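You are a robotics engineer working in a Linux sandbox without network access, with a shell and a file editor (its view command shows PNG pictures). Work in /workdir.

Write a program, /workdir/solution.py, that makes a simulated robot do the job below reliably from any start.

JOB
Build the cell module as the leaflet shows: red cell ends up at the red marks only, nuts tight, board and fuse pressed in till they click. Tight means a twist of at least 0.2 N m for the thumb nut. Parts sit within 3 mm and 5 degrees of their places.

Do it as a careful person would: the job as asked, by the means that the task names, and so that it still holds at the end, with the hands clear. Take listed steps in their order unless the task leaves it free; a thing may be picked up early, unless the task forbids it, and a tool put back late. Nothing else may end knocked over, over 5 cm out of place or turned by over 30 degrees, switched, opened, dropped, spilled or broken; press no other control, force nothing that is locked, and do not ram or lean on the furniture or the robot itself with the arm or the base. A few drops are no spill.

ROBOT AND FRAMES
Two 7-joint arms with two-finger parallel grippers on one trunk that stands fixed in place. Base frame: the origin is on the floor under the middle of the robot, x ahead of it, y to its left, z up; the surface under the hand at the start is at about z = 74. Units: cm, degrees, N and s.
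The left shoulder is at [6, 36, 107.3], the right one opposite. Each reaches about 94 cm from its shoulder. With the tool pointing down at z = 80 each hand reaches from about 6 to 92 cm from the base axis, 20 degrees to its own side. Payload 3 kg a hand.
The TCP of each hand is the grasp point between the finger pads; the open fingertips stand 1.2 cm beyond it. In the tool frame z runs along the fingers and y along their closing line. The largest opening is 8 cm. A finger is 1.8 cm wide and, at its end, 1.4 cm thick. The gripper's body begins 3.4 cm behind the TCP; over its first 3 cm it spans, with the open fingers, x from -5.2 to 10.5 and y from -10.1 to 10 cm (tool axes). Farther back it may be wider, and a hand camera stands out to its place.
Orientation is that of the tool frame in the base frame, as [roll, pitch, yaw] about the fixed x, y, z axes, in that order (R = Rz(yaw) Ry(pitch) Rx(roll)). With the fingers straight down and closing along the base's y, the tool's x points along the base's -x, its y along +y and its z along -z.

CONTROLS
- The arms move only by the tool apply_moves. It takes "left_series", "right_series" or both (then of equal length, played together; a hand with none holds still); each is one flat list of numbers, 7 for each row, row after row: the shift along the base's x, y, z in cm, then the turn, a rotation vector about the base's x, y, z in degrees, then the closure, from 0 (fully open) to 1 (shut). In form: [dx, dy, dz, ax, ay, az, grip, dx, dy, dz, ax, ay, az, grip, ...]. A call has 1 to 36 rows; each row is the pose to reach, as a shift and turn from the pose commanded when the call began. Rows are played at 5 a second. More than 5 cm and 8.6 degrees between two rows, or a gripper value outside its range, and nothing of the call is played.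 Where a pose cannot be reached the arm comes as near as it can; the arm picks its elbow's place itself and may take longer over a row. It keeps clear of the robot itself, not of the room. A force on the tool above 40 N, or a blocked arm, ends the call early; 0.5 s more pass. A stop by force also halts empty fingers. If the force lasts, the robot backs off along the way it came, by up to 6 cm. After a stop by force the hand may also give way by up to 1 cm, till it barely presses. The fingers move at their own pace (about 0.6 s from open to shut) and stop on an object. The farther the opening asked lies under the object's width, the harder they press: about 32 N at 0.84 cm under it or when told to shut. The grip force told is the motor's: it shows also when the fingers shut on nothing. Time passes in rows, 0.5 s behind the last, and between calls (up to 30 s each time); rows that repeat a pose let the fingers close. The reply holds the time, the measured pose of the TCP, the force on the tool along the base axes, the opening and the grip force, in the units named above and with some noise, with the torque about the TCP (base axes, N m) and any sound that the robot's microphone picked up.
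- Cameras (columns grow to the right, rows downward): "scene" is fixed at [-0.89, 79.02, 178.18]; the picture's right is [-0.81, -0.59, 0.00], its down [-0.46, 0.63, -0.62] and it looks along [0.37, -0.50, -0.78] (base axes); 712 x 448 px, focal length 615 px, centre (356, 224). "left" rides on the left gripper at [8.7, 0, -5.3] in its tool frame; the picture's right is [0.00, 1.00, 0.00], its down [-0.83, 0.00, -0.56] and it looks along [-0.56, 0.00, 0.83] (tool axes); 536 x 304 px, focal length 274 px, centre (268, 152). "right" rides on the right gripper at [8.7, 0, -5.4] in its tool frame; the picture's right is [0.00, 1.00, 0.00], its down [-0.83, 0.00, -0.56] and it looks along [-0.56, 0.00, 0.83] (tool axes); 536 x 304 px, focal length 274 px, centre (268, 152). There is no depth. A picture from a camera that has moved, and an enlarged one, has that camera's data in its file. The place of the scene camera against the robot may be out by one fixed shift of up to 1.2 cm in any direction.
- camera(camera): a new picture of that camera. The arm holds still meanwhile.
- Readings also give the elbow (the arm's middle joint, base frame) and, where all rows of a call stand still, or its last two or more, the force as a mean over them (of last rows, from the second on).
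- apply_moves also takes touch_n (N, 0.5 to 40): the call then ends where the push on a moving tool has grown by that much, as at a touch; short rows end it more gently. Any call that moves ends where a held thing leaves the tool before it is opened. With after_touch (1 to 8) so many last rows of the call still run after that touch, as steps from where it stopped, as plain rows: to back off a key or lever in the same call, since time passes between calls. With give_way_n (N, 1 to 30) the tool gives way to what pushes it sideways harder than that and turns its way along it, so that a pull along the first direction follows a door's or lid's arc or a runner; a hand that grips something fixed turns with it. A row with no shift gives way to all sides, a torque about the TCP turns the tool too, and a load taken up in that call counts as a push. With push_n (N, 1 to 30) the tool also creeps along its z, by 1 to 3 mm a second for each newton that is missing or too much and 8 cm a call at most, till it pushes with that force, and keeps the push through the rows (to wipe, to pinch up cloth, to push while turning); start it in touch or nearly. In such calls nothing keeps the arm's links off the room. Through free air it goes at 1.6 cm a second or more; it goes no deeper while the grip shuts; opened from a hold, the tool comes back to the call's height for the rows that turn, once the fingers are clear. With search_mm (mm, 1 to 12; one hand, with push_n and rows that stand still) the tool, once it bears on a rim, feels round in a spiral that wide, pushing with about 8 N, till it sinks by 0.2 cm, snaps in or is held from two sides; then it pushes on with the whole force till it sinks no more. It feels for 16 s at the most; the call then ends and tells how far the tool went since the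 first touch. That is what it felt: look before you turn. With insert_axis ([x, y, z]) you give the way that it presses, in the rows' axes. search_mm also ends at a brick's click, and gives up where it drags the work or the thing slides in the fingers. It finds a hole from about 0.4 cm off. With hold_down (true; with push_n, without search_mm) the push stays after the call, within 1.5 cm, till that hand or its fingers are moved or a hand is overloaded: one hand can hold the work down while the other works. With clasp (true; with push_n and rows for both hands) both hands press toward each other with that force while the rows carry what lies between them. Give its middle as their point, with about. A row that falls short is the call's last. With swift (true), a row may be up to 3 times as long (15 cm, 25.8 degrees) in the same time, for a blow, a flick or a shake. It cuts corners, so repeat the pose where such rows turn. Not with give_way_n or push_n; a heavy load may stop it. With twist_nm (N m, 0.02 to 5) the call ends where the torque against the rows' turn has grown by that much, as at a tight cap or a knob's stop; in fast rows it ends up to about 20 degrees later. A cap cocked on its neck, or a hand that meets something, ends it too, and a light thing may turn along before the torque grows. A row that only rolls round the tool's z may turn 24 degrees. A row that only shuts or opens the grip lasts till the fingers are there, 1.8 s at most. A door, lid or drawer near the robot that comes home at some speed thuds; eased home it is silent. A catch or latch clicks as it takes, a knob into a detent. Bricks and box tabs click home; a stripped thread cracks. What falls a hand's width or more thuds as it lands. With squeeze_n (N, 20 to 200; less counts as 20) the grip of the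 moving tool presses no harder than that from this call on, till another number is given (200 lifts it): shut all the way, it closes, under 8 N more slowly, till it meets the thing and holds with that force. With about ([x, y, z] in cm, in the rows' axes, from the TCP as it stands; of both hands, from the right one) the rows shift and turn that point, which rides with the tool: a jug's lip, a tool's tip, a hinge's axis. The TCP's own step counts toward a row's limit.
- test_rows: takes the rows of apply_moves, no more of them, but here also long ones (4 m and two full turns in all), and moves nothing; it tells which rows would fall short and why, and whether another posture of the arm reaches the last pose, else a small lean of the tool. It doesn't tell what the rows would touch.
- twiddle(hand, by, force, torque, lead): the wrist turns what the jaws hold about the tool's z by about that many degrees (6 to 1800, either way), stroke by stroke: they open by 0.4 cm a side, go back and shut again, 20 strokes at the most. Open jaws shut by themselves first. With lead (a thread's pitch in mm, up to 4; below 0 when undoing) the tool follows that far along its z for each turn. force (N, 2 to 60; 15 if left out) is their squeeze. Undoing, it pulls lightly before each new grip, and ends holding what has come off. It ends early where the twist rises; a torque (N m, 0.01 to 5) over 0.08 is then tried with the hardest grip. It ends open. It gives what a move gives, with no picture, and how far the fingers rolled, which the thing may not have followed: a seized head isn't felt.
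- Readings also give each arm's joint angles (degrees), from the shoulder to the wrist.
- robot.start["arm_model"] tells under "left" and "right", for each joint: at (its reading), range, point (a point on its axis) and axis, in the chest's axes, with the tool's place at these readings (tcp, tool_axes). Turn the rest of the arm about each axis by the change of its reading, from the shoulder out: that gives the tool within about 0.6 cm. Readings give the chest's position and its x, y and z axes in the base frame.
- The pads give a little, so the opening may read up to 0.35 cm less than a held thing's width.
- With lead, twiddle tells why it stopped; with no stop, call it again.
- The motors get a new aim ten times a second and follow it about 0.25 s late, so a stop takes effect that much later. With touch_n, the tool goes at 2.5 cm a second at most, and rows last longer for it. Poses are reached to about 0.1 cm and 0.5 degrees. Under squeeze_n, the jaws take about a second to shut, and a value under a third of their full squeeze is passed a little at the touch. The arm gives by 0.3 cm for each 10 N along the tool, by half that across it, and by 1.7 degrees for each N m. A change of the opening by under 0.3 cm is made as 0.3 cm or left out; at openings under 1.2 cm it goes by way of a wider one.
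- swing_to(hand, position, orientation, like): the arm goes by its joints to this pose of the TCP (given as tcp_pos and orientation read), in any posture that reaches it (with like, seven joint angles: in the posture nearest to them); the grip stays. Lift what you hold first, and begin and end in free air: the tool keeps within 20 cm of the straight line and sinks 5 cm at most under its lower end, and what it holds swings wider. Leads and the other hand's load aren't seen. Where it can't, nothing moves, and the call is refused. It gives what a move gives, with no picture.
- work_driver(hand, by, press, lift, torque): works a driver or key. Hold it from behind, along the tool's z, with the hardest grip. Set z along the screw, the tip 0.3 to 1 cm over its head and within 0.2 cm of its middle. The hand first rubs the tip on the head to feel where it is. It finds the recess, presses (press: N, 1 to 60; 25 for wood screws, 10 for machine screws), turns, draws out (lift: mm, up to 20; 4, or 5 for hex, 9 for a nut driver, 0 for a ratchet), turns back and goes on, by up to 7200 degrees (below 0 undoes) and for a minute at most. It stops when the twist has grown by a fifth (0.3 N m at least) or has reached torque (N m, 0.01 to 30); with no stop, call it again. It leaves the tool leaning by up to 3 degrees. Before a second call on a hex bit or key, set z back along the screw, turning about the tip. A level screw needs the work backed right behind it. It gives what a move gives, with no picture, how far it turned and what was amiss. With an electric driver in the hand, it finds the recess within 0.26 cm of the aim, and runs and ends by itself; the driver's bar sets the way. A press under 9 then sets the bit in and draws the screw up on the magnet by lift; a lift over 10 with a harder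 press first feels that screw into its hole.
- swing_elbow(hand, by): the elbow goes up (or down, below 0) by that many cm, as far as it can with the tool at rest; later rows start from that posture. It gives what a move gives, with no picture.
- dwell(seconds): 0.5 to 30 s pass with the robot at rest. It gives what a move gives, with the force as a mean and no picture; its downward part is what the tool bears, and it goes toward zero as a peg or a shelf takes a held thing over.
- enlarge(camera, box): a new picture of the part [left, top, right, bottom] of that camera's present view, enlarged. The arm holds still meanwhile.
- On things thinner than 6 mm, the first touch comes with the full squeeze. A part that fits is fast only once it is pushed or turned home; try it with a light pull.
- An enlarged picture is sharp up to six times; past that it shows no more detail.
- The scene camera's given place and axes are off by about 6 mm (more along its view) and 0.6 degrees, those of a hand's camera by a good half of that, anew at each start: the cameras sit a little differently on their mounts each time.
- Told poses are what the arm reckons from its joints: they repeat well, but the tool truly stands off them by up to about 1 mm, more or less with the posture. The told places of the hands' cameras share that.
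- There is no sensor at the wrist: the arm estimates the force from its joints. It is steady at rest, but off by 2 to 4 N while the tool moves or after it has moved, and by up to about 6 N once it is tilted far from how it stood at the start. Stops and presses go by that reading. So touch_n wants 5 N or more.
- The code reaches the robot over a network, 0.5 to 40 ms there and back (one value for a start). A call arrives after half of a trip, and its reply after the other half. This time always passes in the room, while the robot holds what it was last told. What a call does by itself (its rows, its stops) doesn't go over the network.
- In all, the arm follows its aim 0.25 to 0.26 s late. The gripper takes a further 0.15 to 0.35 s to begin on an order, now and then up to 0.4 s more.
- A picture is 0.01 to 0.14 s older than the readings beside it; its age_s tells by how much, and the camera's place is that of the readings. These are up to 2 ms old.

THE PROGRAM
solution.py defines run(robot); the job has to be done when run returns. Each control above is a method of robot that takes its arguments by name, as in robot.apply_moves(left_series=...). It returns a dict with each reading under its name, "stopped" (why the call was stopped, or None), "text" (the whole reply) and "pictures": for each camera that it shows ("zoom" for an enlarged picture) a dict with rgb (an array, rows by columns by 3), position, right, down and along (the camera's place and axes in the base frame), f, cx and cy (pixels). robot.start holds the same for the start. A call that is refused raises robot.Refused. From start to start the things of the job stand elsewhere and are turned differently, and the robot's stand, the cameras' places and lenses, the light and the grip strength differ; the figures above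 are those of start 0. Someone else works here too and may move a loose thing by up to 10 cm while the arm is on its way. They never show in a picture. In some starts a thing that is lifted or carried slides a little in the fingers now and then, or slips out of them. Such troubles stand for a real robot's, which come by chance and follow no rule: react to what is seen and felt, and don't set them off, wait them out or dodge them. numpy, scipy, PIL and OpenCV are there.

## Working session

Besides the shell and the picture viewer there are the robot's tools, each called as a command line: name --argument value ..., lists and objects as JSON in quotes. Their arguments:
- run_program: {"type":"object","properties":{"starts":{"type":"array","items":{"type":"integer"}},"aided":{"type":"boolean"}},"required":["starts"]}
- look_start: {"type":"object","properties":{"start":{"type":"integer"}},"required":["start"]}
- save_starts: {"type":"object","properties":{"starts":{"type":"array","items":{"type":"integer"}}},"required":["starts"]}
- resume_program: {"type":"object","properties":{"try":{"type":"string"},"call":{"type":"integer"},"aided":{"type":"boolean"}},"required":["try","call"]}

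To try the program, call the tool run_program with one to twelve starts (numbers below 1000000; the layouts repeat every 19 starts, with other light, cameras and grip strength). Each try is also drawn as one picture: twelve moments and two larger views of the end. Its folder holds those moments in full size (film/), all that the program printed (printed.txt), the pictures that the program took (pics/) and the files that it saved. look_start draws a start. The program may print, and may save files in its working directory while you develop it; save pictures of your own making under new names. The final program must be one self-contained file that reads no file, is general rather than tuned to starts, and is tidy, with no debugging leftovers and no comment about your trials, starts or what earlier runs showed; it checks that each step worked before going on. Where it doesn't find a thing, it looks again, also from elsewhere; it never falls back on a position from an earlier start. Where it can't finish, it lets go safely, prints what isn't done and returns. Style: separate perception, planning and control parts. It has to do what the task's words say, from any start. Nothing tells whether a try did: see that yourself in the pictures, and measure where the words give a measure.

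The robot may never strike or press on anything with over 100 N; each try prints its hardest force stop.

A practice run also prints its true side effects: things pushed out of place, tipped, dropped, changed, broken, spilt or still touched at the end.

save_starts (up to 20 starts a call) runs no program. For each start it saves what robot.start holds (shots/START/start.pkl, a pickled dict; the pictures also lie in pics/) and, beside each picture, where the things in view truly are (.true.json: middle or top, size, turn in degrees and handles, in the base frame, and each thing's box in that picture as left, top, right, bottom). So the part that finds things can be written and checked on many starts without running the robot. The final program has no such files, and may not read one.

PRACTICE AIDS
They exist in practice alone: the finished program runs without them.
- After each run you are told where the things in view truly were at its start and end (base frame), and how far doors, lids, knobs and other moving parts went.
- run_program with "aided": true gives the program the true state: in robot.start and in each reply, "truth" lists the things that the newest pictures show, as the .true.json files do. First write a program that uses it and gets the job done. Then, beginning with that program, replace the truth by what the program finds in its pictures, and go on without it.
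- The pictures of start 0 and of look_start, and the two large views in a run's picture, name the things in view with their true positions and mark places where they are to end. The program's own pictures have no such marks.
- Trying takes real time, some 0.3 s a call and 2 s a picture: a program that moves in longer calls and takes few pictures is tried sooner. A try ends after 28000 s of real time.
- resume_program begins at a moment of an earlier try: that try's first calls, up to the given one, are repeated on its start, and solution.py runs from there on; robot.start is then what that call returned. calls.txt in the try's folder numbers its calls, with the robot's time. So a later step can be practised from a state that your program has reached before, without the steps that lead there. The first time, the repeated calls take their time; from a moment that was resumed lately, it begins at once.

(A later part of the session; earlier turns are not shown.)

```bash
cd /workdir; cat src/20_vision.py src/30_survey.py
```

```text
# ======================================================================================
# Perception: pictures and model fitting
# ======================================================================================

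def colour_space(rgb):
    """Log colours as (damped brightness, red-green, yellow-blue): shadows change little in it."""
    mix = np.array([[0.35, 0.35, 0.35], [0.707, -0.707, 0.0], [0.408, 0.408, -0.816]], np.float32)
    return np.log(np.asarray(rgb, np.float32) + 14.0) @ mix.T


def shaded(paint, upward):
    """The colour of paints, given by index, on faces whose normals point that far upward."""
    return colour_space(PAINT_RGB[paint] * (0.55 + 0.45 * np.clip(upward, 0, 1))[..., None])


def nudged(pose, step):
    """The pose moved by a shift (cm) and a turn (degrees) in its own axes."""
    return pose @ shift(*step[:3]) @ turn(*step[3:])


def offset_from(origin, pose):
    relative = inverse(origin) @ pose
    return np.append(relative[:3, 3], rotation_between(np.eye(4), relative))


class Body:
    """A shape at a pose."""

    def __init__(self, shape, pose):
        self.shape, self.pose = shape, pose

    @property
    def position(self):
        return self.pose[:3, 3]


def outline(body):
    """The corners of the box round a body."""
    return apply(body.pose, body.shape.bounds)


def separation(first, second, most=1.0):
    """The gap between two bodies, up to most; negative where they overlap."""
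    if length(first.position - second.position) > first.shape.radius + second.shape.radius + most:
        return most
    return min(one.shape.clearance(apply(inverse(one.pose) @ other.pose, other.shape.wire), most)
               for one, other in ((first, second), (second, first)))


def doubt(pose, spreads, pivot=None):
    """Spreads along and about the outer axes as a covariance of steps in the pose's own axes."""
    effect = np.eye(6)
    if pivot is not None:
        effect[:3, 3:] = np.radians(np.cross(np.eye(3), pose[:3, 3] - pivot)).T
    effect = np.kron(np.eye(2), pose[:3, :3].T) @ effect
    return effect @ np.diag(np.square(spreads)) @ effect.T


class Lost(Exception):
    """Something is not where it was last seen."""


class Mount:
    """How a hand camera truly sits, as a pose relative to its told place."""

    def __init__(self):
        self.pose = np.eye(4)


def told_pose(data):
    """Where a picture's camera is said to be; it looks along its z."""
    pose = shift(*data["position"])
    pose[:3, :3] = Rotation.from_matrix(np.column_stack([data["right"], data["down"], data["along"]])).as_matrix()
    return pose


class Picture:
    """A hand camera's picture, with the bodies that ride on the hand at that moment."""

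    def __init__(self, data, mount, riders=()):
        self.rgb, self.mount, self.riders = np.asarray(data["rgb"]), mount, list(riders)
        self.focal, self.centre = float(data["f"]), np.array([data["cx"], data["cy"]], float)
        self.size = np.array(self.rgb.shape[1::-1])
        self.told = told_pose(data)
        self.colours = colour_space(self.rgb)
        self._blurred = {}

    @property
    def pose(self):
        return self.told @ self.mount.pose

    def project(self, points):
        local = apply(inverse(self.pose), points)
        return self.centre + self.focal * local[..., :2] / np.maximum(local[..., 2:], 1e-3)

    def rays(self, pixels):
        flat = (np.asarray(pixels, float) - self.centre) / self.focal
        return unit(np.concatenate([flat, np.ones_like(flat[..., :1])], -1)) @ self.pose[:3, :3].T

    def on_level(self, pixels, z):
        """Where the pixels' rays meet the level plane at height z."""
        origin, rays = self.pose[:3, 3], self.rays(pixels)
        return origin + rays * (z - origin[2]) / np.minimum(rays[..., 2:], -1e-3)

    def shows(self, pixels, margin=0.0):
        return ((pixels > margin) & (pixels < self.size - margin)).all(-1)

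    def sample(self, pixels, blur):
        blur = round(blur * 2) / 2
        if blur not in self._blurred:
            self._blurred[blur] = cv2.GaussianBlur(self.colours, (0, 0), blur)
        grid = (pixels - 0.5).astype(np.float32)
        return cv2.remap(self._blurred[blur], grid[..., 0], grid[..., 1], cv2.INTER_LINEAR,
                         borderMode=cv2.BORDER_REPLICATE)

    def trace(self, pixels, bodies):
        """What the model shows at the pixels: depth, paint and the upward part of the normal."""
        origin, rays = self.pose[:3, 3], self.rays(pixels)
        depth = (TABLE_Z - origin[2]) / np.minimum(rays[:, 2], -1e-3)
        paint, upward = np.full(len(rays), PAINT_INDEX["table"]), np.ones(len(rays))
        for body in [*bodies, *self.riders]:
            back = inverse(body.pose)
            its_depth, its_paint, normal = body.shape.cast(apply(back, origin), rays @ back[:3, :3].T)
            nearer = its_depth < depth
            depth[nearer], paint[nearer] = its_depth[nearer], its_paint[nearer]
            upward[nearer] = normal[nearer] @ body.pose[2, :3]
        return depth, paint, upward


class Edges:
    """The edge points of a body that a picture should show, with the colour step across each."""

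    MOST = 700

    def __init__(self, picture, body, others):
        self.picture, self.body = picture, body
        shape = body.shape
        eye = apply(inverse(body.pose), picture.pose[:3, 3])
        sight = eye - shape.points
        front_a, front_b = (sight * shape.face_a).sum(1) > 0, (sight * shape.face_b).sum(1) > 0
        chosen = np.nonzero(np.where(shape.upright, front_a != front_b, front_a | front_b))[0]
        chosen = chosen[picture.shows(picture.project(apply(body.pose, shape.points[chosen])), 4)]
        self.index = chosen[::len(chosen) // (2 * self.MOST) + 1]
        pixels, normals = self.locate()
        bodies = [body] + [other for other in others if other is not body]
        depth, paint, upward = picture.trace(np.vstack([pixels - 1.2 * normals, pixels + 1.2 * normals]), bodies)
        before, after = np.split(shaded(paint, upward), 2)
        own_depth = np.linalg.norm(sight[self.index], axis=1)
        slack = 0.1 + 5 * own_depth / picture.focal + 0.6 * shape.upright[self.index]
        nearest = np.minimum(*np.split(depth, 2))
        touches = np.minimum(*np.split(np.abs(depth - np.tile(own_depth, 2)), 2)) < slack
        step = after - before
        vague, unknown = (np.logical_or(*np.split(flags, 2)) for flags in (VAGUE[paint], paint == PAINT_INDEX["unknown"]))
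        known = ~vague | (~unknown & (np.linalg.norm(step[:, 1:], axis=1) > 0.35))
        usable = known & touches & (nearest > own_depth - slack) & (np.linalg.norm(step, axis=1) > 0.25)
        same_paint = np.equal(*np.split(paint, 2))
        self.index, self.step = self.index[usable], step[usable]
        self.trust = np.where(same_paint, 0.3, 1.0)[usable]

    def locate(self):
        shape, pose = self.body.shape, self.body.pose
        points = shape.points[self.index]
        pixels = self.picture.project(apply(pose, points))
        along = unit(self.picture.project(apply(pose, points + 0.01 * shape.tangents[self.index])) - pixels)
        return pixels, along[:, ::-1] * [1, -1]

    def match(self, reach):
        """Looks across each edge point, up to reach pixels either way, for its colour step."""
        pixels, self.normals = self.locate()
        self.found, self.targets = np.zeros(len(pixels), bool), pixels
        if not len(pixels):
            return
        stride = max(0.5, reach / 16)
        offsets = np.arange(-np.ceil(reach / stride) - 2, np.ceil(reach / stride) + 3) * stride
        blur = max(1.0, stride)
        profile = self.picture.sample(pixels[:, None] + offsets[:, None] * self.normals[:, None], blur)
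        slope = (profile[:, 2:] - profile[:, :-2]) * (2.5 * blur / (2 * stride))
        response = np.einsum("nkc,nc->nk", slope, unit(self.step))
        response *= np.clip(response / (np.linalg.norm(slope, axis=2) + 1e-6), 0, 1)
        left, middle, right = response[:, :-2], response[:, 1:-1], response[:, 2:]
        offsets = offsets[2:-2]
        enough = np.minimum(0.12 * np.linalg.norm(self.step, axis=1, keepdims=True), 0.1) + 0.02
        peaks = (middle >= left) & (middle > right) & (middle > enough)
        best = np.where(peaks, np.sqrt(np.abs(middle)) * np.exp(-0.5 * (offsets / reach) ** 2), 0).argmax(1)
        pick = np.arange(len(best)), best
        bend = np.minimum(left[pick] - 2 * middle[pick] + right[pick], -1e-9)
        distance = offsets[best] + stride * np.clip(0.5 * (left[pick] - right[pick]) / bend, -1, 1)
        self.found, self.targets = peaks[pick], pixels + distance[:, None] * self.normals

    def errors(self):
        """The pixel errors of the matched points, and their slopes by a step of the body and of the camera."""
        points = self.body.shape.points[self.index]
        relative = inverse(self.picture.pose) @ self.body.pose
        seen = apply(relative, points)
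        flat = seen[:, :2] / seen[:, 2:]
        error = ((self.targets - self.picture.centre - self.picture.focal * flat) * self.normals).sum(1)
        pull = np.column_stack([self.normals, -(self.normals * flat).sum(1)]) * self.picture.focal / seen[:, 2:]
        own_pull = pull @ relative[:3, :3]
        by_body = np.hstack([own_pull, np.radians(np.cross(points, own_pull))])
        return error, by_body, -np.hstack([pull, np.radians(np.cross(seen, pull))])

    def support(self, pixels=1.5):
        """Weight of the edge points that the picture confirms, and of all that it should show."""
        self.match(2 * pixels)
        good = self.found & (np.abs(self.errors()[0]) < pixels)
        return self.trust[good].sum(), self.trust.sum()


def fit(pictures, spreads, others=(), reach=0.6, rounds=6, gauges=()):
    """Moves bodies and camera mounts until the models' edges lie on those in the pictures.

    spreads maps each thing that may move to the doubt about its present pose (three shifts, three
    turns, in its own axes); reach is how far off it may be at first. gauges are further pictures,
    each with a body whose pose is known. Returns the share of the expected edges that the pictures confirm.
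    """
    things = list(spreads)
    bodies = [thing for thing in things if isinstance(thing, Body)]
    priors = [thing.pose for thing in things]
    stiffness = block_diag(*(np.linalg.inv(spread if np.ndim(spread) == 2 else np.diag(np.square(spread)))
                             for spread in spreads.values()))
    for number in range(rounds):
        if number % 2 == 0:
            sets = [Edges(picture, body, [*bodies, *others]) for picture in pictures for body in bodies]
            sets += [Edges(picture, body, ()) for picture, body in gauges]
        scales = []
        for edges in sets:
            widest = max(3.0, reach * edges.picture.focal / length(edges.body.position - edges.picture.pose[:3, 3]))
            scales.append(widest * (3.0 / widest) ** min(1.0, number / max(1, rounds - 2)))
            edges.match(scales[-1])
        for softness in (0.6, 0.35, 0.2):
            matrix = stiffness.copy()
            vector = -stiffness @ np.concatenate([offset_from(p, t.pose) for p, t in zip(priors, things)])
            for edges, scale in zip(sets, scales):
                error, by_body, by_camera = edges.errors()
                slopes = np.zeros((len(error), 6 * len(things)))
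                for thing in (edges.body, edges.picture.mount):
                    if thing in spreads:
                        slopes[:, 6 * things.index(thing):][:, :6] = by_body if thing is edges.body else by_camera
                weight = edges.found * edges.trust / (1 + (error / (softness * scale)) ** 2) ** 2 / (0.5 * scale) ** 2
                matrix += slopes.T @ (slopes * weight[:, None])
                vector += slopes.T @ (weight * error)
            for thing, step in zip(things, np.linalg.solve(matrix, vector).reshape(-1, 6)):
                thing.pose = nudged(thing.pose, step)
    return agreement(pictures, bodies, others)


def agreement(pictures, bodies, others=(), tolerance=0.06):
    """The share of the bodies' expected edges that the pictures show within the tolerance."""
    confirmed, expected = 0.0, 0.0
    for picture, body in itertools.product(pictures, bodies):
        pixels = max(1.2, tolerance * picture.focal / length(body.position - picture.pose[:3, 3]))
        good, total = Edges(picture, body, [*bodies, *others]).support(pixels)
        confirmed, expected = confirmed + good, expected + total
    return confirmed / max(expected, 15.0)



# ======================================================================================
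# Perception: finding the things on the table
# ======================================================================================

GRID = 3.0  # map cells in a cm
MAP_LOW, MAP_HIGH = np.array([12.0, -80.0]), np.array([105.0, 70.0])
LEAST_GAIN = 0.15
Layer = namedtuple("Layer", "paint upward height weights")


class Thing(Body):
    def __init__(self, kind, pose):
        super().__init__(kind.shape, pose)
        self.kind = kind


def likeness(colours, paint, upward=1.0):
    """From 1 for the own colour of a paint, given by index, down to 0 for one that it cannot show."""
    alike = np.exp(-0.5 * np.square((colours - shaded(paint, upward)) / PAINT_SPREAD[paint]).sum(-1))
    return np.where(paint == PAINT_INDEX["unknown"], np.float32(0.4), alike)


def balanced(picture):
    """The picture's colours with the light's strength and cast taken out, going by the table."""
    colours = picture.colours[::4, ::4].reshape(-1, 3)
    nominal = colour_space(PAINTS["table"][0])
    table = nominal
    for width in (0.2, 0.12, 0.1):
        alike = np.linalg.norm(colours[:, 1:] - table[1:], axis=1) < width
        if alike.mean() < 0.03:
            return picture.colours
        table = np.median(colours[alike], axis=0)
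    return picture.colours - table + nominal


class Canvas:
    """A picture, with how well the things drawn into it so far explain each of its pixels."""

    def __init__(self, picture, stride=1):
        self.picture, self.stride, self.eye = picture, stride, picture.pose[:3, 3]
        self.colours = balanced(picture)[::stride, ::stride]
        self.pixels = np.dstack(np.meshgrid(*(np.arange(0, count, stride) + 0.5 for count in picture.size)))
        self.rays = picture.rays(self.pixels)
        self.depth = (TABLE_Z - self.eye[2]) / np.minimum(self.rays[..., 2], -1e-3)
        self.explained = likeness(self.colours, PAINT_INDEX["table"])
        self.open = np.ones(self.depth.shape, np.float32)
        for rider in picture.riders:
            self.draw(rider, screen=True)

    def render(self, body):
        """The pixels where the body would show, with its depth and its likeness there."""
        corners = self.picture.project(apply(body.pose, body.shape.bounds))
        low, high = (np.clip(end / self.stride, 0, self.depth.shape[::-1]).astype(int)
                     for end in (corners.min(0), corners.max(0) + self.stride))
        rows, columns = (grid.ravel() for grid in np.mgrid[low[1]:high[1], low[0]:high[0]])
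        back = inverse(body.pose)
        depth, paint, normal = body.shape.cast(apply(back, self.eye), self.rays[rows, columns] @ back[:3, :3].T)
        front = depth < self.depth[rows, columns]
        where = rows[front], columns[front]
        return where, depth[front], likeness(self.colours[where], paint[front], normal[front] @ body.pose[2, :3])

    def draw(self, body, screen=False):
        """Adds a body. Nothing is searched for where a screen shows."""
        where, depth, alike = self.render(body)
        self.depth[where], self.explained[where] = depth, alike
        if screen:
            self.open[where], self.explained[where] = 0.0, np.maximum(alike, 0.3)


def gain(canvases, body):
    """How much better its pixels are explained with the body than without, on average."""
    total, count = 0.0, 0
    for canvas in canvases:
        where, _, alike = canvas.render(body)
        total, count = total + (alike - canvas.explained[where]).sum(), count + len(alike)
    return total / max(count, 100)


class Finder:
    """Searches a top view, made of several pictures, for things that those drawn so far leave unexplained."""

    def __init__(self, pictures):
        self.pictures, self.canvases, self.drawn = pictures, [Canvas(picture) for picture in pictures], []
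        self.low, self.high = MAP_LOW, MAP_HIGH

    def top_view(self, images, height):
        """The mean of one image for each picture, laid flat at a height over the table; rows run along y."""
        xs, ys = np.meshgrid(*(np.arange(low, high, 1 / GRID) for low, high in zip(self.low, self.high)))
        points = np.dstack([xs, ys, np.full_like(xs, TABLE_Z + height)])
        total, weight = 0.0, 0.0
        for canvas, image in zip(self.canvases, images):
            where = (canvas.picture.project(points) - 0.5).astype(np.float32)
            total = total + cv2.remap(image * canvas.open, where, None, cv2.INTER_LINEAR)
            weight = weight + cv2.remap(canvas.open, where, None, cv2.INTER_LINEAR)
        return total / np.maximum(weight, 1.0)

    def find_table(self):
        """Narrows the search to the table top, and gives its near right and far left corners."""
        seen = (self.top_view([canvas.explained for canvas in self.canvases], 0.0) > 0.3).astype(np.uint8)
        seen = cv2.morphologyEx(seen, cv2.MORPH_OPEN, np.ones((5, 5), np.uint8))
        count, _, stats, _ = cv2.connectedComponentsWithStats(seen)
        pieces = stats[1:count][stats[1:count, cv2.CC_STAT_AREA] > 150 * GRID ** 2]
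        if not len(pieces):
            raise Lost("the table")
        self.low, self.high = (self.low + corner / GRID for corner in
                               (pieces[:, :2].min(0), (pieces[:, :2] + pieces[:, 2:4]).max(0)))
        for canvas in self.canvases:
            spots = canvas.picture.on_level(canvas.pixels, TABLE_Z)[..., :2]
            canvas.explained[((spots < self.low) | (spots > self.high)).any(-1)] = 0.3
        return self.low, self.high

    def add(self, body, screen=False):
        self.drawn.append(body)
        for canvas in self.canvases:
            canvas.draw(body, screen)

    def candidates(self, kind, rest, most):
        """The poses at which the kind's top view, resting in that way, fits best."""
        layers = top_layers(kind, rest)
        views = [self.top_view([likeness(canvas.colours, layer.paint, layer.upward) - canvas.explained
                                for canvas in self.canvases], layer.height) for layer in layers]
        size = len(layers[0].weights)
        span = 360 if tilt_of(rest) % 180 > 1 else kind.symmetry
        yaws = np.arange(0, max(span, 1), min(15.0, np.degrees(0.8 / kind.shape.radius)))
        if kind is LEAFLET:
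            yaws = np.arange(-12.0, 13.0, 2.0)
        scores = []
        for yaw in yaws:
            spin = cv2.getRotationMatrix2D((size // 2, size // 2), -yaw, 1.0)
            kernels = [cv2.warpAffine(np.float32(layer.weights), spin, (size, size)) for layer in layers]
            scores.append(sum(cv2.filter2D(view, -1, kernel, borderType=cv2.BORDER_CONSTANT)
                              for view, kernel in zip(views, kernels)))
        scores = np.array(scores)
        peaks = np.argwhere((scores == maximum_filter(scores, 5, mode="wrap")) & (scores > 0.08))
        peaks = peaks[np.argsort(-scores[tuple(peaks.T)])][:most]
        return [flat_pose(*(self.low + np.array([column, row]) / GRID), yaws[turned]) @ rest for turned, row, column in peaks]

    def find(self, kind, count, floor=lambda pose: 0.0, guesses=()):
        """Up to count things of a kind. floor gives the height of what lies under a pose."""
        poses = [raised(pose, floor(pose)) for rest in kind.rests for pose in self.candidates(kind, rest, 2 * count + 3)]
        gains = {thing: gain(self.canvases, thing) for thing in (Thing(kind, pose) for pose in [*poses, *guesses])}
        found, fitted = [], set()
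        while gains and len(found) < count:
            thing = max(gains, key=lambda one: gains[one] + 0.1 * (one not in fitted))
            if gains[thing] < (LEAST_GAIN if thing in fitted else LEAST_GAIN / 2):
                del gains[thing]
            elif thing not in fitted:
                fitted.add(thing)
                reach, rounds = (1.5, 8) if kind is LEAFLET else (0.6, 4)
                thing.agreement = fit(self.pictures, {thing: resting_doubt(thing, reach)}, self.drawn, reach, rounds)
                gains[thing] = gain(self.canvases, thing) * (thing.agreement > 0.25 and self.has_room(thing))
            else:
                found.append(thing)
                self.add(thing, screen=kind is LEAFLET)
                thing.gain = gains.pop(thing)
                for other in gains:
                    if length(other.position - thing.position) < 12 and len(found) < count and gains[other]:
                        gains[other] = gain(self.canvases, other) * (separation(other, thing) > -0.5)
        return found

    def has_room(self, thing):
        return all(separation(thing, other) > -1.0 for other in self.drawn)


def is_lying(thing):
    return 45 < tilt_of(thing.pose) < 135


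def resting_doubt(thing, reach):
    """The doubt about a thing at rest; one that has fallen over may be propped on something."""
    height, tilt = (0.25, 5.0) if is_lying(thing) else (0.06, 0.3)
    return doubt(thing.pose, [reach, reach, height, tilt, tilt, 6.0])


def top_layers(kind, rest):
    """The kind as seen from above, in layers of one paint and height each.

    A last layer rings it and counts against it, so that a part is not found inside a larger patch of its colour.
    """
    reach = int(np.linalg.norm(apply(rest, kind.shape.wire)[:, :2], axis=1).max() * GRID) + 4
    xs, ys = np.mgrid[-reach:reach + 1, -reach:reach + 1][::-1] / GRID
    back, eye = inverse(rest), 1000 * UP
    rays = unit(np.column_stack([xs.ravel(), ys.ravel(), np.zeros(xs.size)]) - eye)
    depth, paints, _ = kind.shape.cast(apply(back, eye), rays @ back[:3, :3].T)
    covered = np.isfinite(depth).reshape(xs.shape)
    heights = np.where(covered, (eye[2] + np.nan_to_num(depth, posinf=0) * rays[:, 2]).reshape(xs.shape), np.inf)
    paints, layers = paints.reshape(xs.shape), []
    ceiling = 7.5 if kind is LEAFLET else 13.5
    for paint, level in itertools.product(np.unique(paints[covered]), np.arange(0, ceiling, 1.5)):
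        mask = (paints == paint) & (heights >= level) & (heights < level + 1.5)
        if mask.sum() > 0.01 * covered.sum():
            layers.append(Layer(paint, 1.0, heights[mask].mean(), mask))
    if kind is CELL and heights.min() > 3:
        core = np.hypot(xs, ys) < 0.8
        layers += [Layer(PAINT_INDEX["green"], 0.0, height, core) for height in (2.2, 3.5, 4.8)]
    area = sum(layer.weights.sum() for layer in layers)
    ring = cv2.dilate(np.uint8(heights < ceiling), np.ones((7, 7), np.uint8)).astype(bool) & ~covered
    against = max(layers, key=lambda layer: layer.weights.sum())._replace(weights=-0.3 * ring / ring.sum())
    if kind is LEAFLET:
        against = against._replace(height=0.0, weights=3 * against.weights)
    return [layer._replace(weights=layer.weights / area) for layer in layers] + [against]
```

```bash
cd /workdir; cat src/40_scene.py src/50_plan.py
```

```text
class Scene:
    """What is known of the table and the things on it."""

    def __init__(self):
        self.low = self.high = None
        self.room, self.loose, self.mounted = [], [], {}
        self.leaflet = self.base = self.tray = self.stand = None

    def set_table(self, low, high):
        """Keeps the hands off the wall behind the table and off whatever stands beside it."""
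        self.low, self.high = low, high
        zones = [box(high[0] + 0.5, high[0] + 20, low[1] - 20, high[1] + 20, 0, 60, "unknown"),
                 box(low[0], high[0], low[1] - 25, low[1] - 3.4, 0, 12, "unknown"),
                 box(low[0], high[0], high[1] + 3.4, high[1] + 25, 0, 8, "unknown")]
        self.room = [Body(Shape([zone]), shift(z=TABLE_Z)) for zone in zones]

    def things(self, *without):
        fixed = [self.leaflet, self.base, self.tray, self.stand]
        return [thing for thing in [*fixed, *self.mounted, *self.loose] if thing and thing not in without]

    def mount(self, thing):
        self.mounted[thing] = inverse(self.base.pose) @ thing.pose

    def keep_together(self, leader):
        """Moves the whole module along with one of its parts."""
        self.base.pose = leader.pose @ inverse(self.mounted.get(leader, np.eye(4)))
        for thing, relative in self.mounted.items():
            thing.pose = self.base.pose @ relative

    def mounted_of(self, kind):
        return [thing for thing in self.mounted if thing.kind is kind]

    def floor(self, pose):
        """The height over the table of what a thing would stand on there."""
        on_tray = self.tray and (np.abs(apply(inverse(self.tray.pose), pose[:3, 3])[:2]) < TRAY.shape.high[:2]).all()
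        return TRAY_FLOOR if on_tray else 0.0

    def module_kind(self):
        """The base with all that is mounted on it, as one kind."""
        prisms = [prism._replace(pose=relative @ prism.pose)
                  for thing, relative in self.mounted.items() for prism in thing.shape.prisms]
        return Kind("module", BASE.shape.prisms + prisms, spacing=0.4) if prisms else BASE

    def read_frame(self, pictures):
        """Finds the table, the leaflet and the module. Gives the search, to go on with."""
        finder = Finder(pictures)
        self.set_table(*finder.find_table())
        self.leaflet, module = (next(iter(finder.find(kind, 1)), None) for kind in (LEAFLET, self.module_kind()))
        if not self.leaflet or not module:
            raise Lost("the base" if self.leaflet else "the leaflet")
        self.base = Thing(BASE, module.pose)
        self.keep_together(self.base)
        return finder

    def read(self, pictures, held=()):
        """Finds everything anew that is neither mounted nor held."""
        finder = self.read_frame(pictures)
        self.tray = next(iter(finder.find(TRAY, 1)), None)
        self.loose = []
        for kind in (BAR, LONG_STRIP, SHORT_STRIP, CELL, BOARD, STAND, FUSE, NUT):
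            guesses = [self.stand.pose @ shift(z=STAND_TOP)] if kind is FUSE and self.stand else []
            missing = kind.count - sum(thing.kind is kind for thing in [*self.mounted, *held])
            found = finder.find(kind, missing, self.floor, guesses) if missing else []
            if kind is STAND:
                self.stand = next(iter(found), None)
            else:
                self.loose += found

    def strange_area(self, picture):
        """The largest patch of table, in square cm, that shows something where the scene has nothing."""
        canvas = Canvas(picture, stride=2)
        table_depth = canvas.depth.copy()
        for thing in self.things():
            canvas.draw(thing)
        spots = picture.on_level(canvas.pixels, TABLE_Z)[..., :2]
        bare = (canvas.depth == table_depth) & ((spots > self.low + 1) & (spots < self.high - 1)).all(-1) & (table_depth < 40)
        bare = cv2.erode(np.uint8(bare), np.ones((7, 7), np.uint8))
        strange = cv2.morphologyEx(bare * (canvas.explained < 0.04), cv2.MORPH_OPEN, np.ones((3, 3), np.uint8))
        count, labels = cv2.connectedComponents(strange)
        areas = np.square(table_depth * canvas.stride / picture.focal)
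        return max((areas[labels == label].sum() for label in range(1, count)), default=0.0)


# ======================================================================================
# Planning
# ======================================================================================

DOWN = turn(y=180)
TIP = 1.2  # how far the fingertips stand beyond the TCP
RELEASE = 0.45  # how much wider than a thing the fingers open to let it go
TRAVEL_Z = TABLE_Z + 12.0  # the hands and their loads travel above this
CAMERA = shift(8.7, 0.0, -5.3) @ turn(y=-34.0)  # a hand camera in its tool frame; it looks along z


@functools.lru_cache(maxsize=None)
def hand_shape(opening):
    return Shape(hand_prisms(opening, margin=0.15))


@functools.lru_cache(maxsize=None)
def finger_shape(opening):
    """The fingers as they hide things in the hand's own pictures."""
    return Shape(finger_prisms(opening, margin=0.2))


def hand_at(pose, opening):
    return Body(hand_shape(round(opening, 1)), pose)


def lowest(body):
    return apply(body.pose, body.shape.wire)[:, 2].min()


def clearance(scene, body, *without, most=1.0):
    """The gap between a body and everything else but the table, up to most."""
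    points = apply(body.pose, body.shape.wire)
    low, high = points.min(0) - most, points.max(0) + most
    gap = most
    for other in scene.things(*without) + scene.room:
        corners = outline(other)
        if (corners.min(0) < high).all() and (corners.max(0) > low).all():
            gap = separation(body, other, gap)
            if gap < 0:
                break
    return gap


def swing_and_yaw(pose):
    """Splits a tool pose into a level rotation vector, its tilt, and the yaw of the upright tool."""
    axis = np.cross(-UP, pose[:3, 2])
    swing = unit(axis) * (180.0 - tilt_of(pose))
    return swing, yaw_of(inverse(turn(*swing)) @ pose @ DOWN)


class Reach:
    """A rough model of an arm, to rank poses before the robot is asked about them."""

    WRIST, OFFSET, LIMB, MOST = 20.7, 8.8, 36.0, 70.0

    def __init__(self, model, chest):
        self.shoulder = np.array(model["point"][0]) + chest
        self.middle = -np.mean(model["range"][6]) * np.sign(np.dot(model["axis"][6], model["tool_axes"][2]))
        self.half_range = np.ptp(model["range"][6]) / 2

    def stretch(self, pose):
        """The distance from the shoulder to the wrist joint."""
        x, y, z = apply(inverse(pose), self.shoulder)
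        return np.hypot(np.hypot(x, y) - self.OFFSET, z + self.WRIST)

    def roll(self, pose):
        """How far the last joint stands from the middle of its range."""
        wrist = apply(pose, [0.0, 0.0, -self.WRIST])
        line = self.shoulder - wrist
        rise = np.sqrt(max(self.LIMB ** 2 - self.stretch(pose) ** 2 / 4, 0.0))
        elbow = wrist + line / 2 + rise * unit(UP - line * line[2] / (line @ line))
        return wrap(heading(apply(inverse(pose), elbow)) - self.middle)

    def strain(self, pose):
        """From 0 for an easy pose to infinity for one out of reach."""
        stretch, roll = self.stretch(pose), abs(self.roll(pose))
        if not 22.0 < stretch < self.MOST or roll > self.half_range - 12:
            return np.inf
        return (max(stretch - 62.0, 30.0 - stretch, 0.0) / 6) ** 2 + (roll / 150) ** 4

    def line(self, start, end, step=3.0, turn_step=12.0, eased=False):
        """Poses from start to end; the tool turns the way round that keeps the last joint in its range."""
        (swing, yaw), (last_swing, last_yaw) = swing_and_yaw(start), swing_and_yaw(end)
        round_shoulder = wrap(heading(end[:3, 3] - self.shoulder) - heading(start[:3, 3] - self.shoulder))
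        expected = self.roll(end) - self.roll(start) + round_shoulder
        spin = expected + wrap(last_yaw - yaw - expected)
        size = max(length(end[:3, 3] - start[:3, 3]) / step, (abs(spin) + length(last_swing - swing)) / turn_step)
        if eased:
            count = int(size + 2.5)
            speeds = np.minimum(np.minimum(np.arange(count), np.arange(count)[::-1]) * 0.4 + 0.3, 1.0)
            while speeds.sum() < size:
                speeds = np.insert(speeds, len(speeds) // 2, 1.0)
        else:
            speeds = np.ones(int(size) + 1)
        return [shift(*(start[:3, 3] + part * (end[:3, 3] - start[:3, 3]))) @ turn(*(swing + part * (last_swing - swing)))
                @ turn(z=yaw + part * spin) @ DOWN for part in np.cumsum(speeds) / speeds.sum()]


Load = namedtuple("Load", "shape hold")  # hold is its pose in the tool frame


def moving_bodies(pose, opening, load):
    return [hand_at(pose, opening)] + ([Body(load.shape, pose @ load.hold)] if load else [])


def above(pose, opening, load=None):
    """The pose, lifted straight up to the height for travel."""
    return raised(pose, max(0.0, TRAVEL_Z - min(lowest(body) for body in moving_bodies(pose, opening, load))))


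def routes(scene, reach, start, end, opening, load=None, without=()):
    """Lists of corners that lead from start to end clear of everything: up, across and down."""
    first, last = above(start, opening, load), above(end, opening, load)
    for lift, back in ((0, 0), (4, 0), (0, 12), (9, 0), (6, 16), (16, 0), (16, 16)):
        corners = [raised(first, lift), raised(last, lift)]
        if back:
            across = reach.line(*corners)
            corners.insert(1, shift(x=-back) @ across[len(across) // 2])
        samples = [pose for one, other in zip(corners, corners[1:]) for pose in reach.line(one, other, 2.5, 15.0)]
        bodies = [body for pose in samples for body in moving_bodies(pose, opening, load)]
        wanted = min(1.0, *(clearance(scene, hand_at(pose, opening), *without) - 0.2 for pose in (first, last)))
        if all(lowest(body) > TRAVEL_Z - 2.5 and clearance(scene, body, *without) >= wanted for body in bodies):
            yield corners + [end]


def view_pose(target, distance, yaw, lean):
    """The tool pose from which the hand camera looks at a point from that far."""
    camera = tool_pose([0, 0, 0], yaw, lean) @ CAMERA
    return tool_pose(target - distance * camera[:3, 2] - camera[:3, 3], yaw, lean)


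def off_table(tool, width):
    """The tool pose, lifted as far as the fingertips need to clear the table."""
    tips = list(itertools.product((-0.9, 0.9), (-width / 2 - 1.7, width / 2 + 1.7), (TIP,)))
    return raised(tool, max(0.0, TABLE_Z + 0.12 - apply(tool, tips)[:, 2].min()))


class Grip(namedtuple("Grip", "point along width spin lean askew roll aside cost", defaults=[0.0] * 6)):
    """A way to take a thing. The TCP goes to a point of it, and the tool's yaw stands spin degrees from its
    axis number along. Gripped askew, the thing turns to the pads; aside moves the TCP along the tool's x and up."""

    def on(self, pose):
        yaw = self.spin + self.askew + (0.0 if self.along is None else heading(pose[:3, self.along]))
        tool = tool_pose(apply(pose, self.point), yaw) @ shift(self.aside, 0.0, -1.6 * abs(self.aside))
        return off_table(tool @ turn(x=self.roll) @ turn(y=self.lean), self.width)

    def opening(self):
        """How wide the fingers stand on the way down."""
        askew = np.radians(abs(self.askew))
        return min(8.0, self.width / np.cos(askew) + 1.8 * np.tan(askew) + 0.7)


WIDTHS = {CELL: 2 * CELL_RADIUS, NUT: 2 * NUT_RADIUS, BAR: BAR_WIDTH, BOARD: 3.3,
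          SHORT_STRIP: STRIP_WIDTH, LONG_STRIP: STRIP_WIDTH, FUSE: FUSE_WIDTH}


def upright_grips(thing):
    """Grips from above on a thing that stands as it will be mounted."""
    kind = thing.kind
    if not kind.symmetry:
        height = np.sign(thing.pose[2, 2]) * (CELL_LENGTH / 2 - 0.15) if kind is CELL else TIP + 0.25
        return [Grip((0, 0, height), None, WIDTHS[kind], spin) for spin in range(-180, 180, 15)]
    if kind is FUSE:
        return [Grip((0, 0, FUSE_HEIGHT - 0.3), 0, FUSE_THICKNESS, spin) for spin in (0, 180)]
    places, height = {BAR: ((0, 2, -2), 0.13), BOARD: ((0, 1, -1), 0.13),
                      SHORT_STRIP: ((0, 2, -2), 0.6), LONG_STRIP: ((0, 2, -2, 7.7), 0.6)}[kind]
    return [Grip((x, 0, TIP + height), 0, WIDTHS[kind], spin, cost=abs(x) / 4) for x in places for spin in (0, 180)]


def righting_grips(thing, end):
    """Slanted grips on a lying cell or fuse, after which it can be turned with that end (1 or -1) up."""
    places, slants = ((2.4, 1.2), [(0, 48), (180, -30)]) if thing.kind is CELL else ((1.8,), [(180, -32), (0, 50)])
    return [Grip((0, 0, end * z), 2, WIDTHS[thing.kind], spin + (180 if end < 0 else 0), lean, cost=number / 2)
            for number, z in enumerate(places) for spin, lean in slants]


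def shifting_grips(thing):
    """All grips that can take a thing out of a tight spot and put it down elsewhere as it lies."""
    kind, width = thing.kind, WIDTHS[thing.kind]
    if not is_lying(thing) and (kind is FUSE or not kind.symmetry):
        return [grip._replace(lean=lean, cost=abs(lean) / 20) for grip in upright_grips(thing) for lean in (0, 25, -20)]
    if kind is CELL:
        along, points = 2, [(0, 0, z) for z in (0, 1.3, -1.3, 2.6, -2.6)]
    elif kind is FUSE:
        along, points = 2, [(0, 0, 1.0), (0, 0, 1.6)]
    else:
        reach = min(kind.shape.high[0] - 1.0, 7.0)
        along, points = 0, [(x, 0, TIP) for x in np.linspace(-reach, reach, 5)]
    askews = (0, 11, -11, 22, -22) if kind is FUSE else (0, 15, -15, 30, -30, 42, -42)
    grips = [Grip(point, along, width, spin, lean, askew, roll)
             for point, spin, lean, askew, roll in itertools.product(
                 points, (0, 180), (0, 22, -22, 45), askews, (0, 12, -12) if kind is CELL else (0,))]
    if kind is CELL:
        grips += [Grip((0, 0, 0), 2, CELL_LENGTH, spin, lean, askew, 0, aside)
                  for spin, lean, askew, aside in itertools.product(
                      (90, -90), (0, 12, -12, 24, -24), (0, 8, -8), (0, 0.3, -0.3, 0.6, -0.6))]
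    if kind is FUSE:
        grips += [Grip((0, 0, (FUSE_HEIGHT - BLADE_LENGTH) / 2), 2, FUSE_HEIGHT + BLADE_LENGTH, spin, 0, askew)
                  for spin, askew in itertools.product((90, -90), askews)]
    return [grip._replace(cost=length(np.multiply(grip.point, [1, 0, kind is CELL])) / 3 + abs(grip.askew) / 12 + abs(grip.lean) / 25
                          + abs(grip.roll) / 8 + 2 * abs(grip.aside) + 0.5 * (grip.spin % 180 != 0)) for grip in grips]


def held_pose(thing, grip, tool):
    """The thing's pose in the tool frame once the pads have centred and squared it."""
    hold = inverse(tool) @ thing.pose
    point = apply(hold, grip.point)
    if thing.kind.symmetry or abs(hold[1, 2]) > 0.75:
        axis = hold[:3, np.abs(hold[1, :3]).argmax()]
        square = aligning(axis, axis * [0, 1, 0])
    else:
        square = aligning(hold[:3, 2], hold[:3, 2] * [1, 0, 1])
    return shift(*point * [1, 0, 1]) @ square @ shift(*-point) @ hold


def tool_for(kind, goal, hold, near):
    """The tool pose, of those like near, that puts the held thing at its goal."""
    if kind.symmetry:
        options = [goal @ turn(z=spin) @ inverse(hold) for spin in range(0, 360, kind.symmetry)]
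        return min(options, key=lambda pose: length(rotation_between(near, pose)))
    turned = aligning((near @ hold)[:3, 2], goal[:3, 2]) @ near
    return shift(*(goal[:3, 3] - (turned @ hold)[:3, 3])) @ turned


def tools_for(kind, goal, hold, step=15):
    """All tool poses that put the held thing at its goal."""
    first = goal @ inverse(hold)
    if not kind.symmetry and abs(goal[2, 2]) > 0.9:
        goal = shift(*goal[:3, 3]) @ turn(z=wrap(yaw_of(goal) - swing_and_yaw(first)[1])) @ shift(*-goal[:3, 3]) @ goal
    return [goal @ turn(z=spin) @ inverse(hold) for spin in range(0, 360, kind.symmetry or step)]


def levelled(thing):
    """The thing as it would rest on a level top at the origin, turned as little as it takes."""
    pose = shift(*-thing.position) @ thing.pose
    if thing.kind is CELL and is_lying(thing):
        pose = aligning(pose[:3, 2], pose[:3, 2] * [1, 1, 0]) @ pose
    else:
        axis = np.abs(pose[2, :3]).argmax()
        pose = aligning(pose[:3, axis] * np.sign(pose[2, axis]), UP) @ pose
    return raised(pose, -lowest(Body(thing.shape, pose)))


class Seat(namedtuple("Seat", "name kind support relative entry")):
    """The place of a part, relative to the base or the clamp bar. It first meets them entry cm above it."""

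    def holder(self, scene):
        return scene.base if self.support is BASE else scene.stand if self.support is STAND else scene.mounted_of(BAR)[0]

    def pose(self, scene):
        return self.holder(scene).pose @ self.relative


IN_STAND = Seat("fuse in its stand", FUSE, STAND, shift(z=STAND_TOP), BLADE_LENGTH)


def assembly_order(base, shoulder):
    """The seats in the leaflet's order. Each row is filled toward the shoulder, so that the camera sees the next pocket."""
    pockets = sorted(POCKETS, key=lambda pocket: (pocket.y, -length(apply(base.pose, [pocket.x, 0, 0]) - shoulder)))
    cells = [Seat(f"cell {round(x / PITCH) + 4} of the {'long' if y < 0 else 'short'} row", CELL, BASE,
                  shift(x, y, CELL_FOOT + CELL_LENGTH / 2) @ turn(x=0 if red_up else 180), POCKET_RIM - CELL_FOOT)
             for x, y, red_up in pockets]
    strip_z = SHOULDER_Z - STRIP_HEIGHT
    nut_z = SHOULDER_Z + BAR_HEIGHT
    return cells + [
        Seat("blue strip", SHORT_STRIP, BASE, shift(-PITCH / 2, ROW_Y, strip_z), 0.6),
        Seat("orange strip", LONG_STRIP, BASE, shift(0.0, -ROW_Y, strip_z), 0.6),
        Seat("clamp bar", BAR, BASE, shift(z=SHOULDER_Z), STUD_TOP - SHOULDER_Z),
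        Seat("first nut", NUT, BAR, shift(-STUD_X, 0.0, BAR_HEIGHT), STUD_TOP - nut_z),
        Seat("second nut", NUT, BAR, shift(STUD_X, 0.0, BAR_HEIGHT), STUD_TOP - nut_z),
        Seat("board", BOARD, BAR, shift(BOARD_X, 0.0, PAD_TOP), 0.6),
        Seat("fuse", FUSE, BAR, shift(HOLDER_X, 0.0, HOLDER_TOP) @ turn(z=90), BLADE_LENGTH)]


Pick = namedtuple("Pick", "cost arm grip pose")
Move = namedtuple("Move", "cost arm thing grip pick place goal seat")  # seat is None for a spot on the table


class Planner:
    """Chooses the arm, the grip and the poses for moving a thing."""

    LEAST_GAP = 0.05

    def __init__(self, scene, arms):
        self.scene, self.arms, self.gaps = scene, arms, {}

    def cost(self, arm, pose, opening, thing):
        """How awkward a pose of the hand is; infinite where it is out of reach or touches something."""
        strain = arm.reach.strain(pose)
        if strain == np.inf:
            return strain
        key = (thing, round(opening, 1), *np.round(pose[:3].ravel(), 2))
        if key not in self.gaps:
            hand = hand_at(pose, opening)
            self.gaps[key] = clearance(self.scene, hand, thing, most=0.6) if lowest(hand) > TABLE_Z else -1.0
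        gap = self.gaps[key]
        return strain + 6 * (0.6 - gap) ** 2 if gap > self.LEAST_GAP else np.inf

    def picks(self, thing, grips, most=16):
        """The best ways to take the thing, some for each arm."""
        picks = []
        for arm in self.arms:
            own = []
            for grip in sorted(grips, key=lambda one: one.cost):
                if len(own) >= most and grip.cost > own[most - 1].cost:
                    break
                pose = grip.on(thing.pose)
                across = max(0.0, -np.sign(arm.reach.shoulder[1]) * pose[1, 3])
                cost = grip.cost + self.cost(arm, pose, grip.opening(), thing) + across / 10 + 0.5 * arm.parked
                if cost < np.inf and separation(hand_at(pose, grip.opening()), thing) > 0:
                    own = sorted([*own, Pick(cost, arm, grip, pose)], key=lambda pick: pick.cost)
            picks += own[:most]
        return picks

    def places(self, arm, thing, hold, width, goal):
        """(cost, pose) for each pose of the hand that sets the held thing at its goal."""
        for pose in tools_for(thing.kind, goal, hold):
            lifted = off_table(pose, width)
            if tilt_of(pose) > 115 and lifted[2, 3] - pose[2, 3] < 0.35:
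                cost = self.cost(arm, lifted, width + RELEASE, thing)
                if cost < np.inf:
                    yield cost, lifted

    def moves(self, thing, picks, goal, seat=None):
        moves = []
        for cost, arm, grip, pick in picks:
            for more, place in self.places(arm, thing, held_pose(thing, grip, pick), grip.width, goal):
                turning = abs(arm.reach.roll(place) - arm.reach.roll(pick)) / 300
                if thing.kind is not CELL or not seat or abs(place[:3, 0] @ self.scene.base.pose[:3, 0]) > 0.99:
                    moves.append(Move(cost + more + turning, arm, thing, grip, pick, place, goal, seat))
        return moves

    def free_spots(self, thing, room, most):
        """Points of the table with that much room round them, those near the thing and the module first."""
        scene = self.scene
        xs, ys = (np.arange(low + room + 1, high - room - 1, 2.0) for low, high in zip(scene.low, scene.high))
        spots = np.array(list(itertools.product(xs, ys))).reshape(-1, 2)
        taken = np.vstack([apply(other.pose, other.shape.wire[::3])[:, :2] for other in scene.things(thing)])
        gaps = cKDTree(taken).query(spots)[0]
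        away = np.linalg.norm(spots - (thing.position[:2] + scene.base.position[:2]) / 2, axis=1)
        chosen = []
        for index in np.argsort(away / 8 - np.minimum(gaps, 9)):
            spot = spots[index]
            if gaps[index] > room and spot[0] < scene.leaflet.position[0] - room and all(length(spot - other) > 5 for other in chosen):
                chosen.append(spot)
        return chosen[:most]

    def table_goals(self, thing, rest, most=8):
        """Poses on free parts of the table in which the thing rests in that way."""
        turns = [0] if not thing.kind.symmetry and abs(rest[2, 2]) > 0.9 else sorted(range(-150, 181, 30), key=abs)
        for (x, y), yaw in itertools.product(self.free_spots(thing, 4.0, most), turns):
            goal = flat_pose(x, y, yaw) @ rest
            body = Body(thing.shape, goal)
            corners = outline(body)[:, :2]
            on_table = (corners > self.scene.low + 2).all() and (corners < self.scene.high - 2).all()
            if on_table and clearance(self.scene, body, thing, most=2.0) >= 2.0:
                yield goal

    def shifting(self, thing, seat):
        """(grips, goals, seat) for putting the thing elsewhere as it rests."""
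        return shifting_grips(thing), self.table_goals(thing, levelled(thing)), None

    def righting(self, thing, seat):
        """(grips, goals, seat) for standing up a lying cell on the table, or the fuse in its stand."""
        if is_lying(thing) and thing.kind is FUSE and self.scene.stand:
            return righting_grips(thing, 1), [IN_STAND.pose(self.scene)], IN_STAND
        if is_lying(thing) and thing.kind is CELL:
            end = np.sign(seat.relative[2, 2])
            return righting_grips(thing, end), self.table_goals(thing, CELL.rests[int(end < 0)]), None
        return [], [], None

    def first_moves(self, thing, seat, stages):
        """Moves that begin a way through the stages to the seat."""
        if not stages:
            goal = seat.pose(self.scene)
            grips = upright_grips(thing) if thing.pose[:3, 2] @ goal[:3, 2] > 0.9 else []
            if thing.kind is FUSE and is_lying(thing):
                grips = righting_grips(thing, 1)
            return self.moves(thing, self.picks(thing, grips), goal, seat)
        grips, goals, stop = stages[0](thing, seat)
        start, picks, found = thing.pose, self.picks(thing, grips), []
        for goal in goals if picks else ():
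            thing.pose = goal
            after = [move.cost for move in self.first_moves(thing, seat, stages[1:])]
            thing.pose = start
            moves = after and self.moves(thing, picks, goal, stop)
            if moves:
                found.append([move._replace(cost=move.cost + min(after)) for move in moves])
            if len(found) >= 8:
                break
        return sum(found, [])

    def choices(self, seat):
        """Lists of moves toward filling the seat; the first lists lead there in the fewest moves."""
        goal = seat.pose(self.scene)
        things = [thing for thing in self.scene.loose if thing.kind is seat.kind and thing.pose[:3, 2] @ goal[:3, 2] > -0.7]
        things.sort(key=lambda thing: length(thing.position - goal[:3, 3]))
        for stages in ((), (self.righting,), (self.shifting,), (self.shifting, self.righting)):
            for group in (things[:3], things[3:]):
                moves = [move for thing in group for move in self.first_moves(thing, seat, stages)]
                if moves:
                    yield sorted(moves, key=lambda move: move.cost)
```

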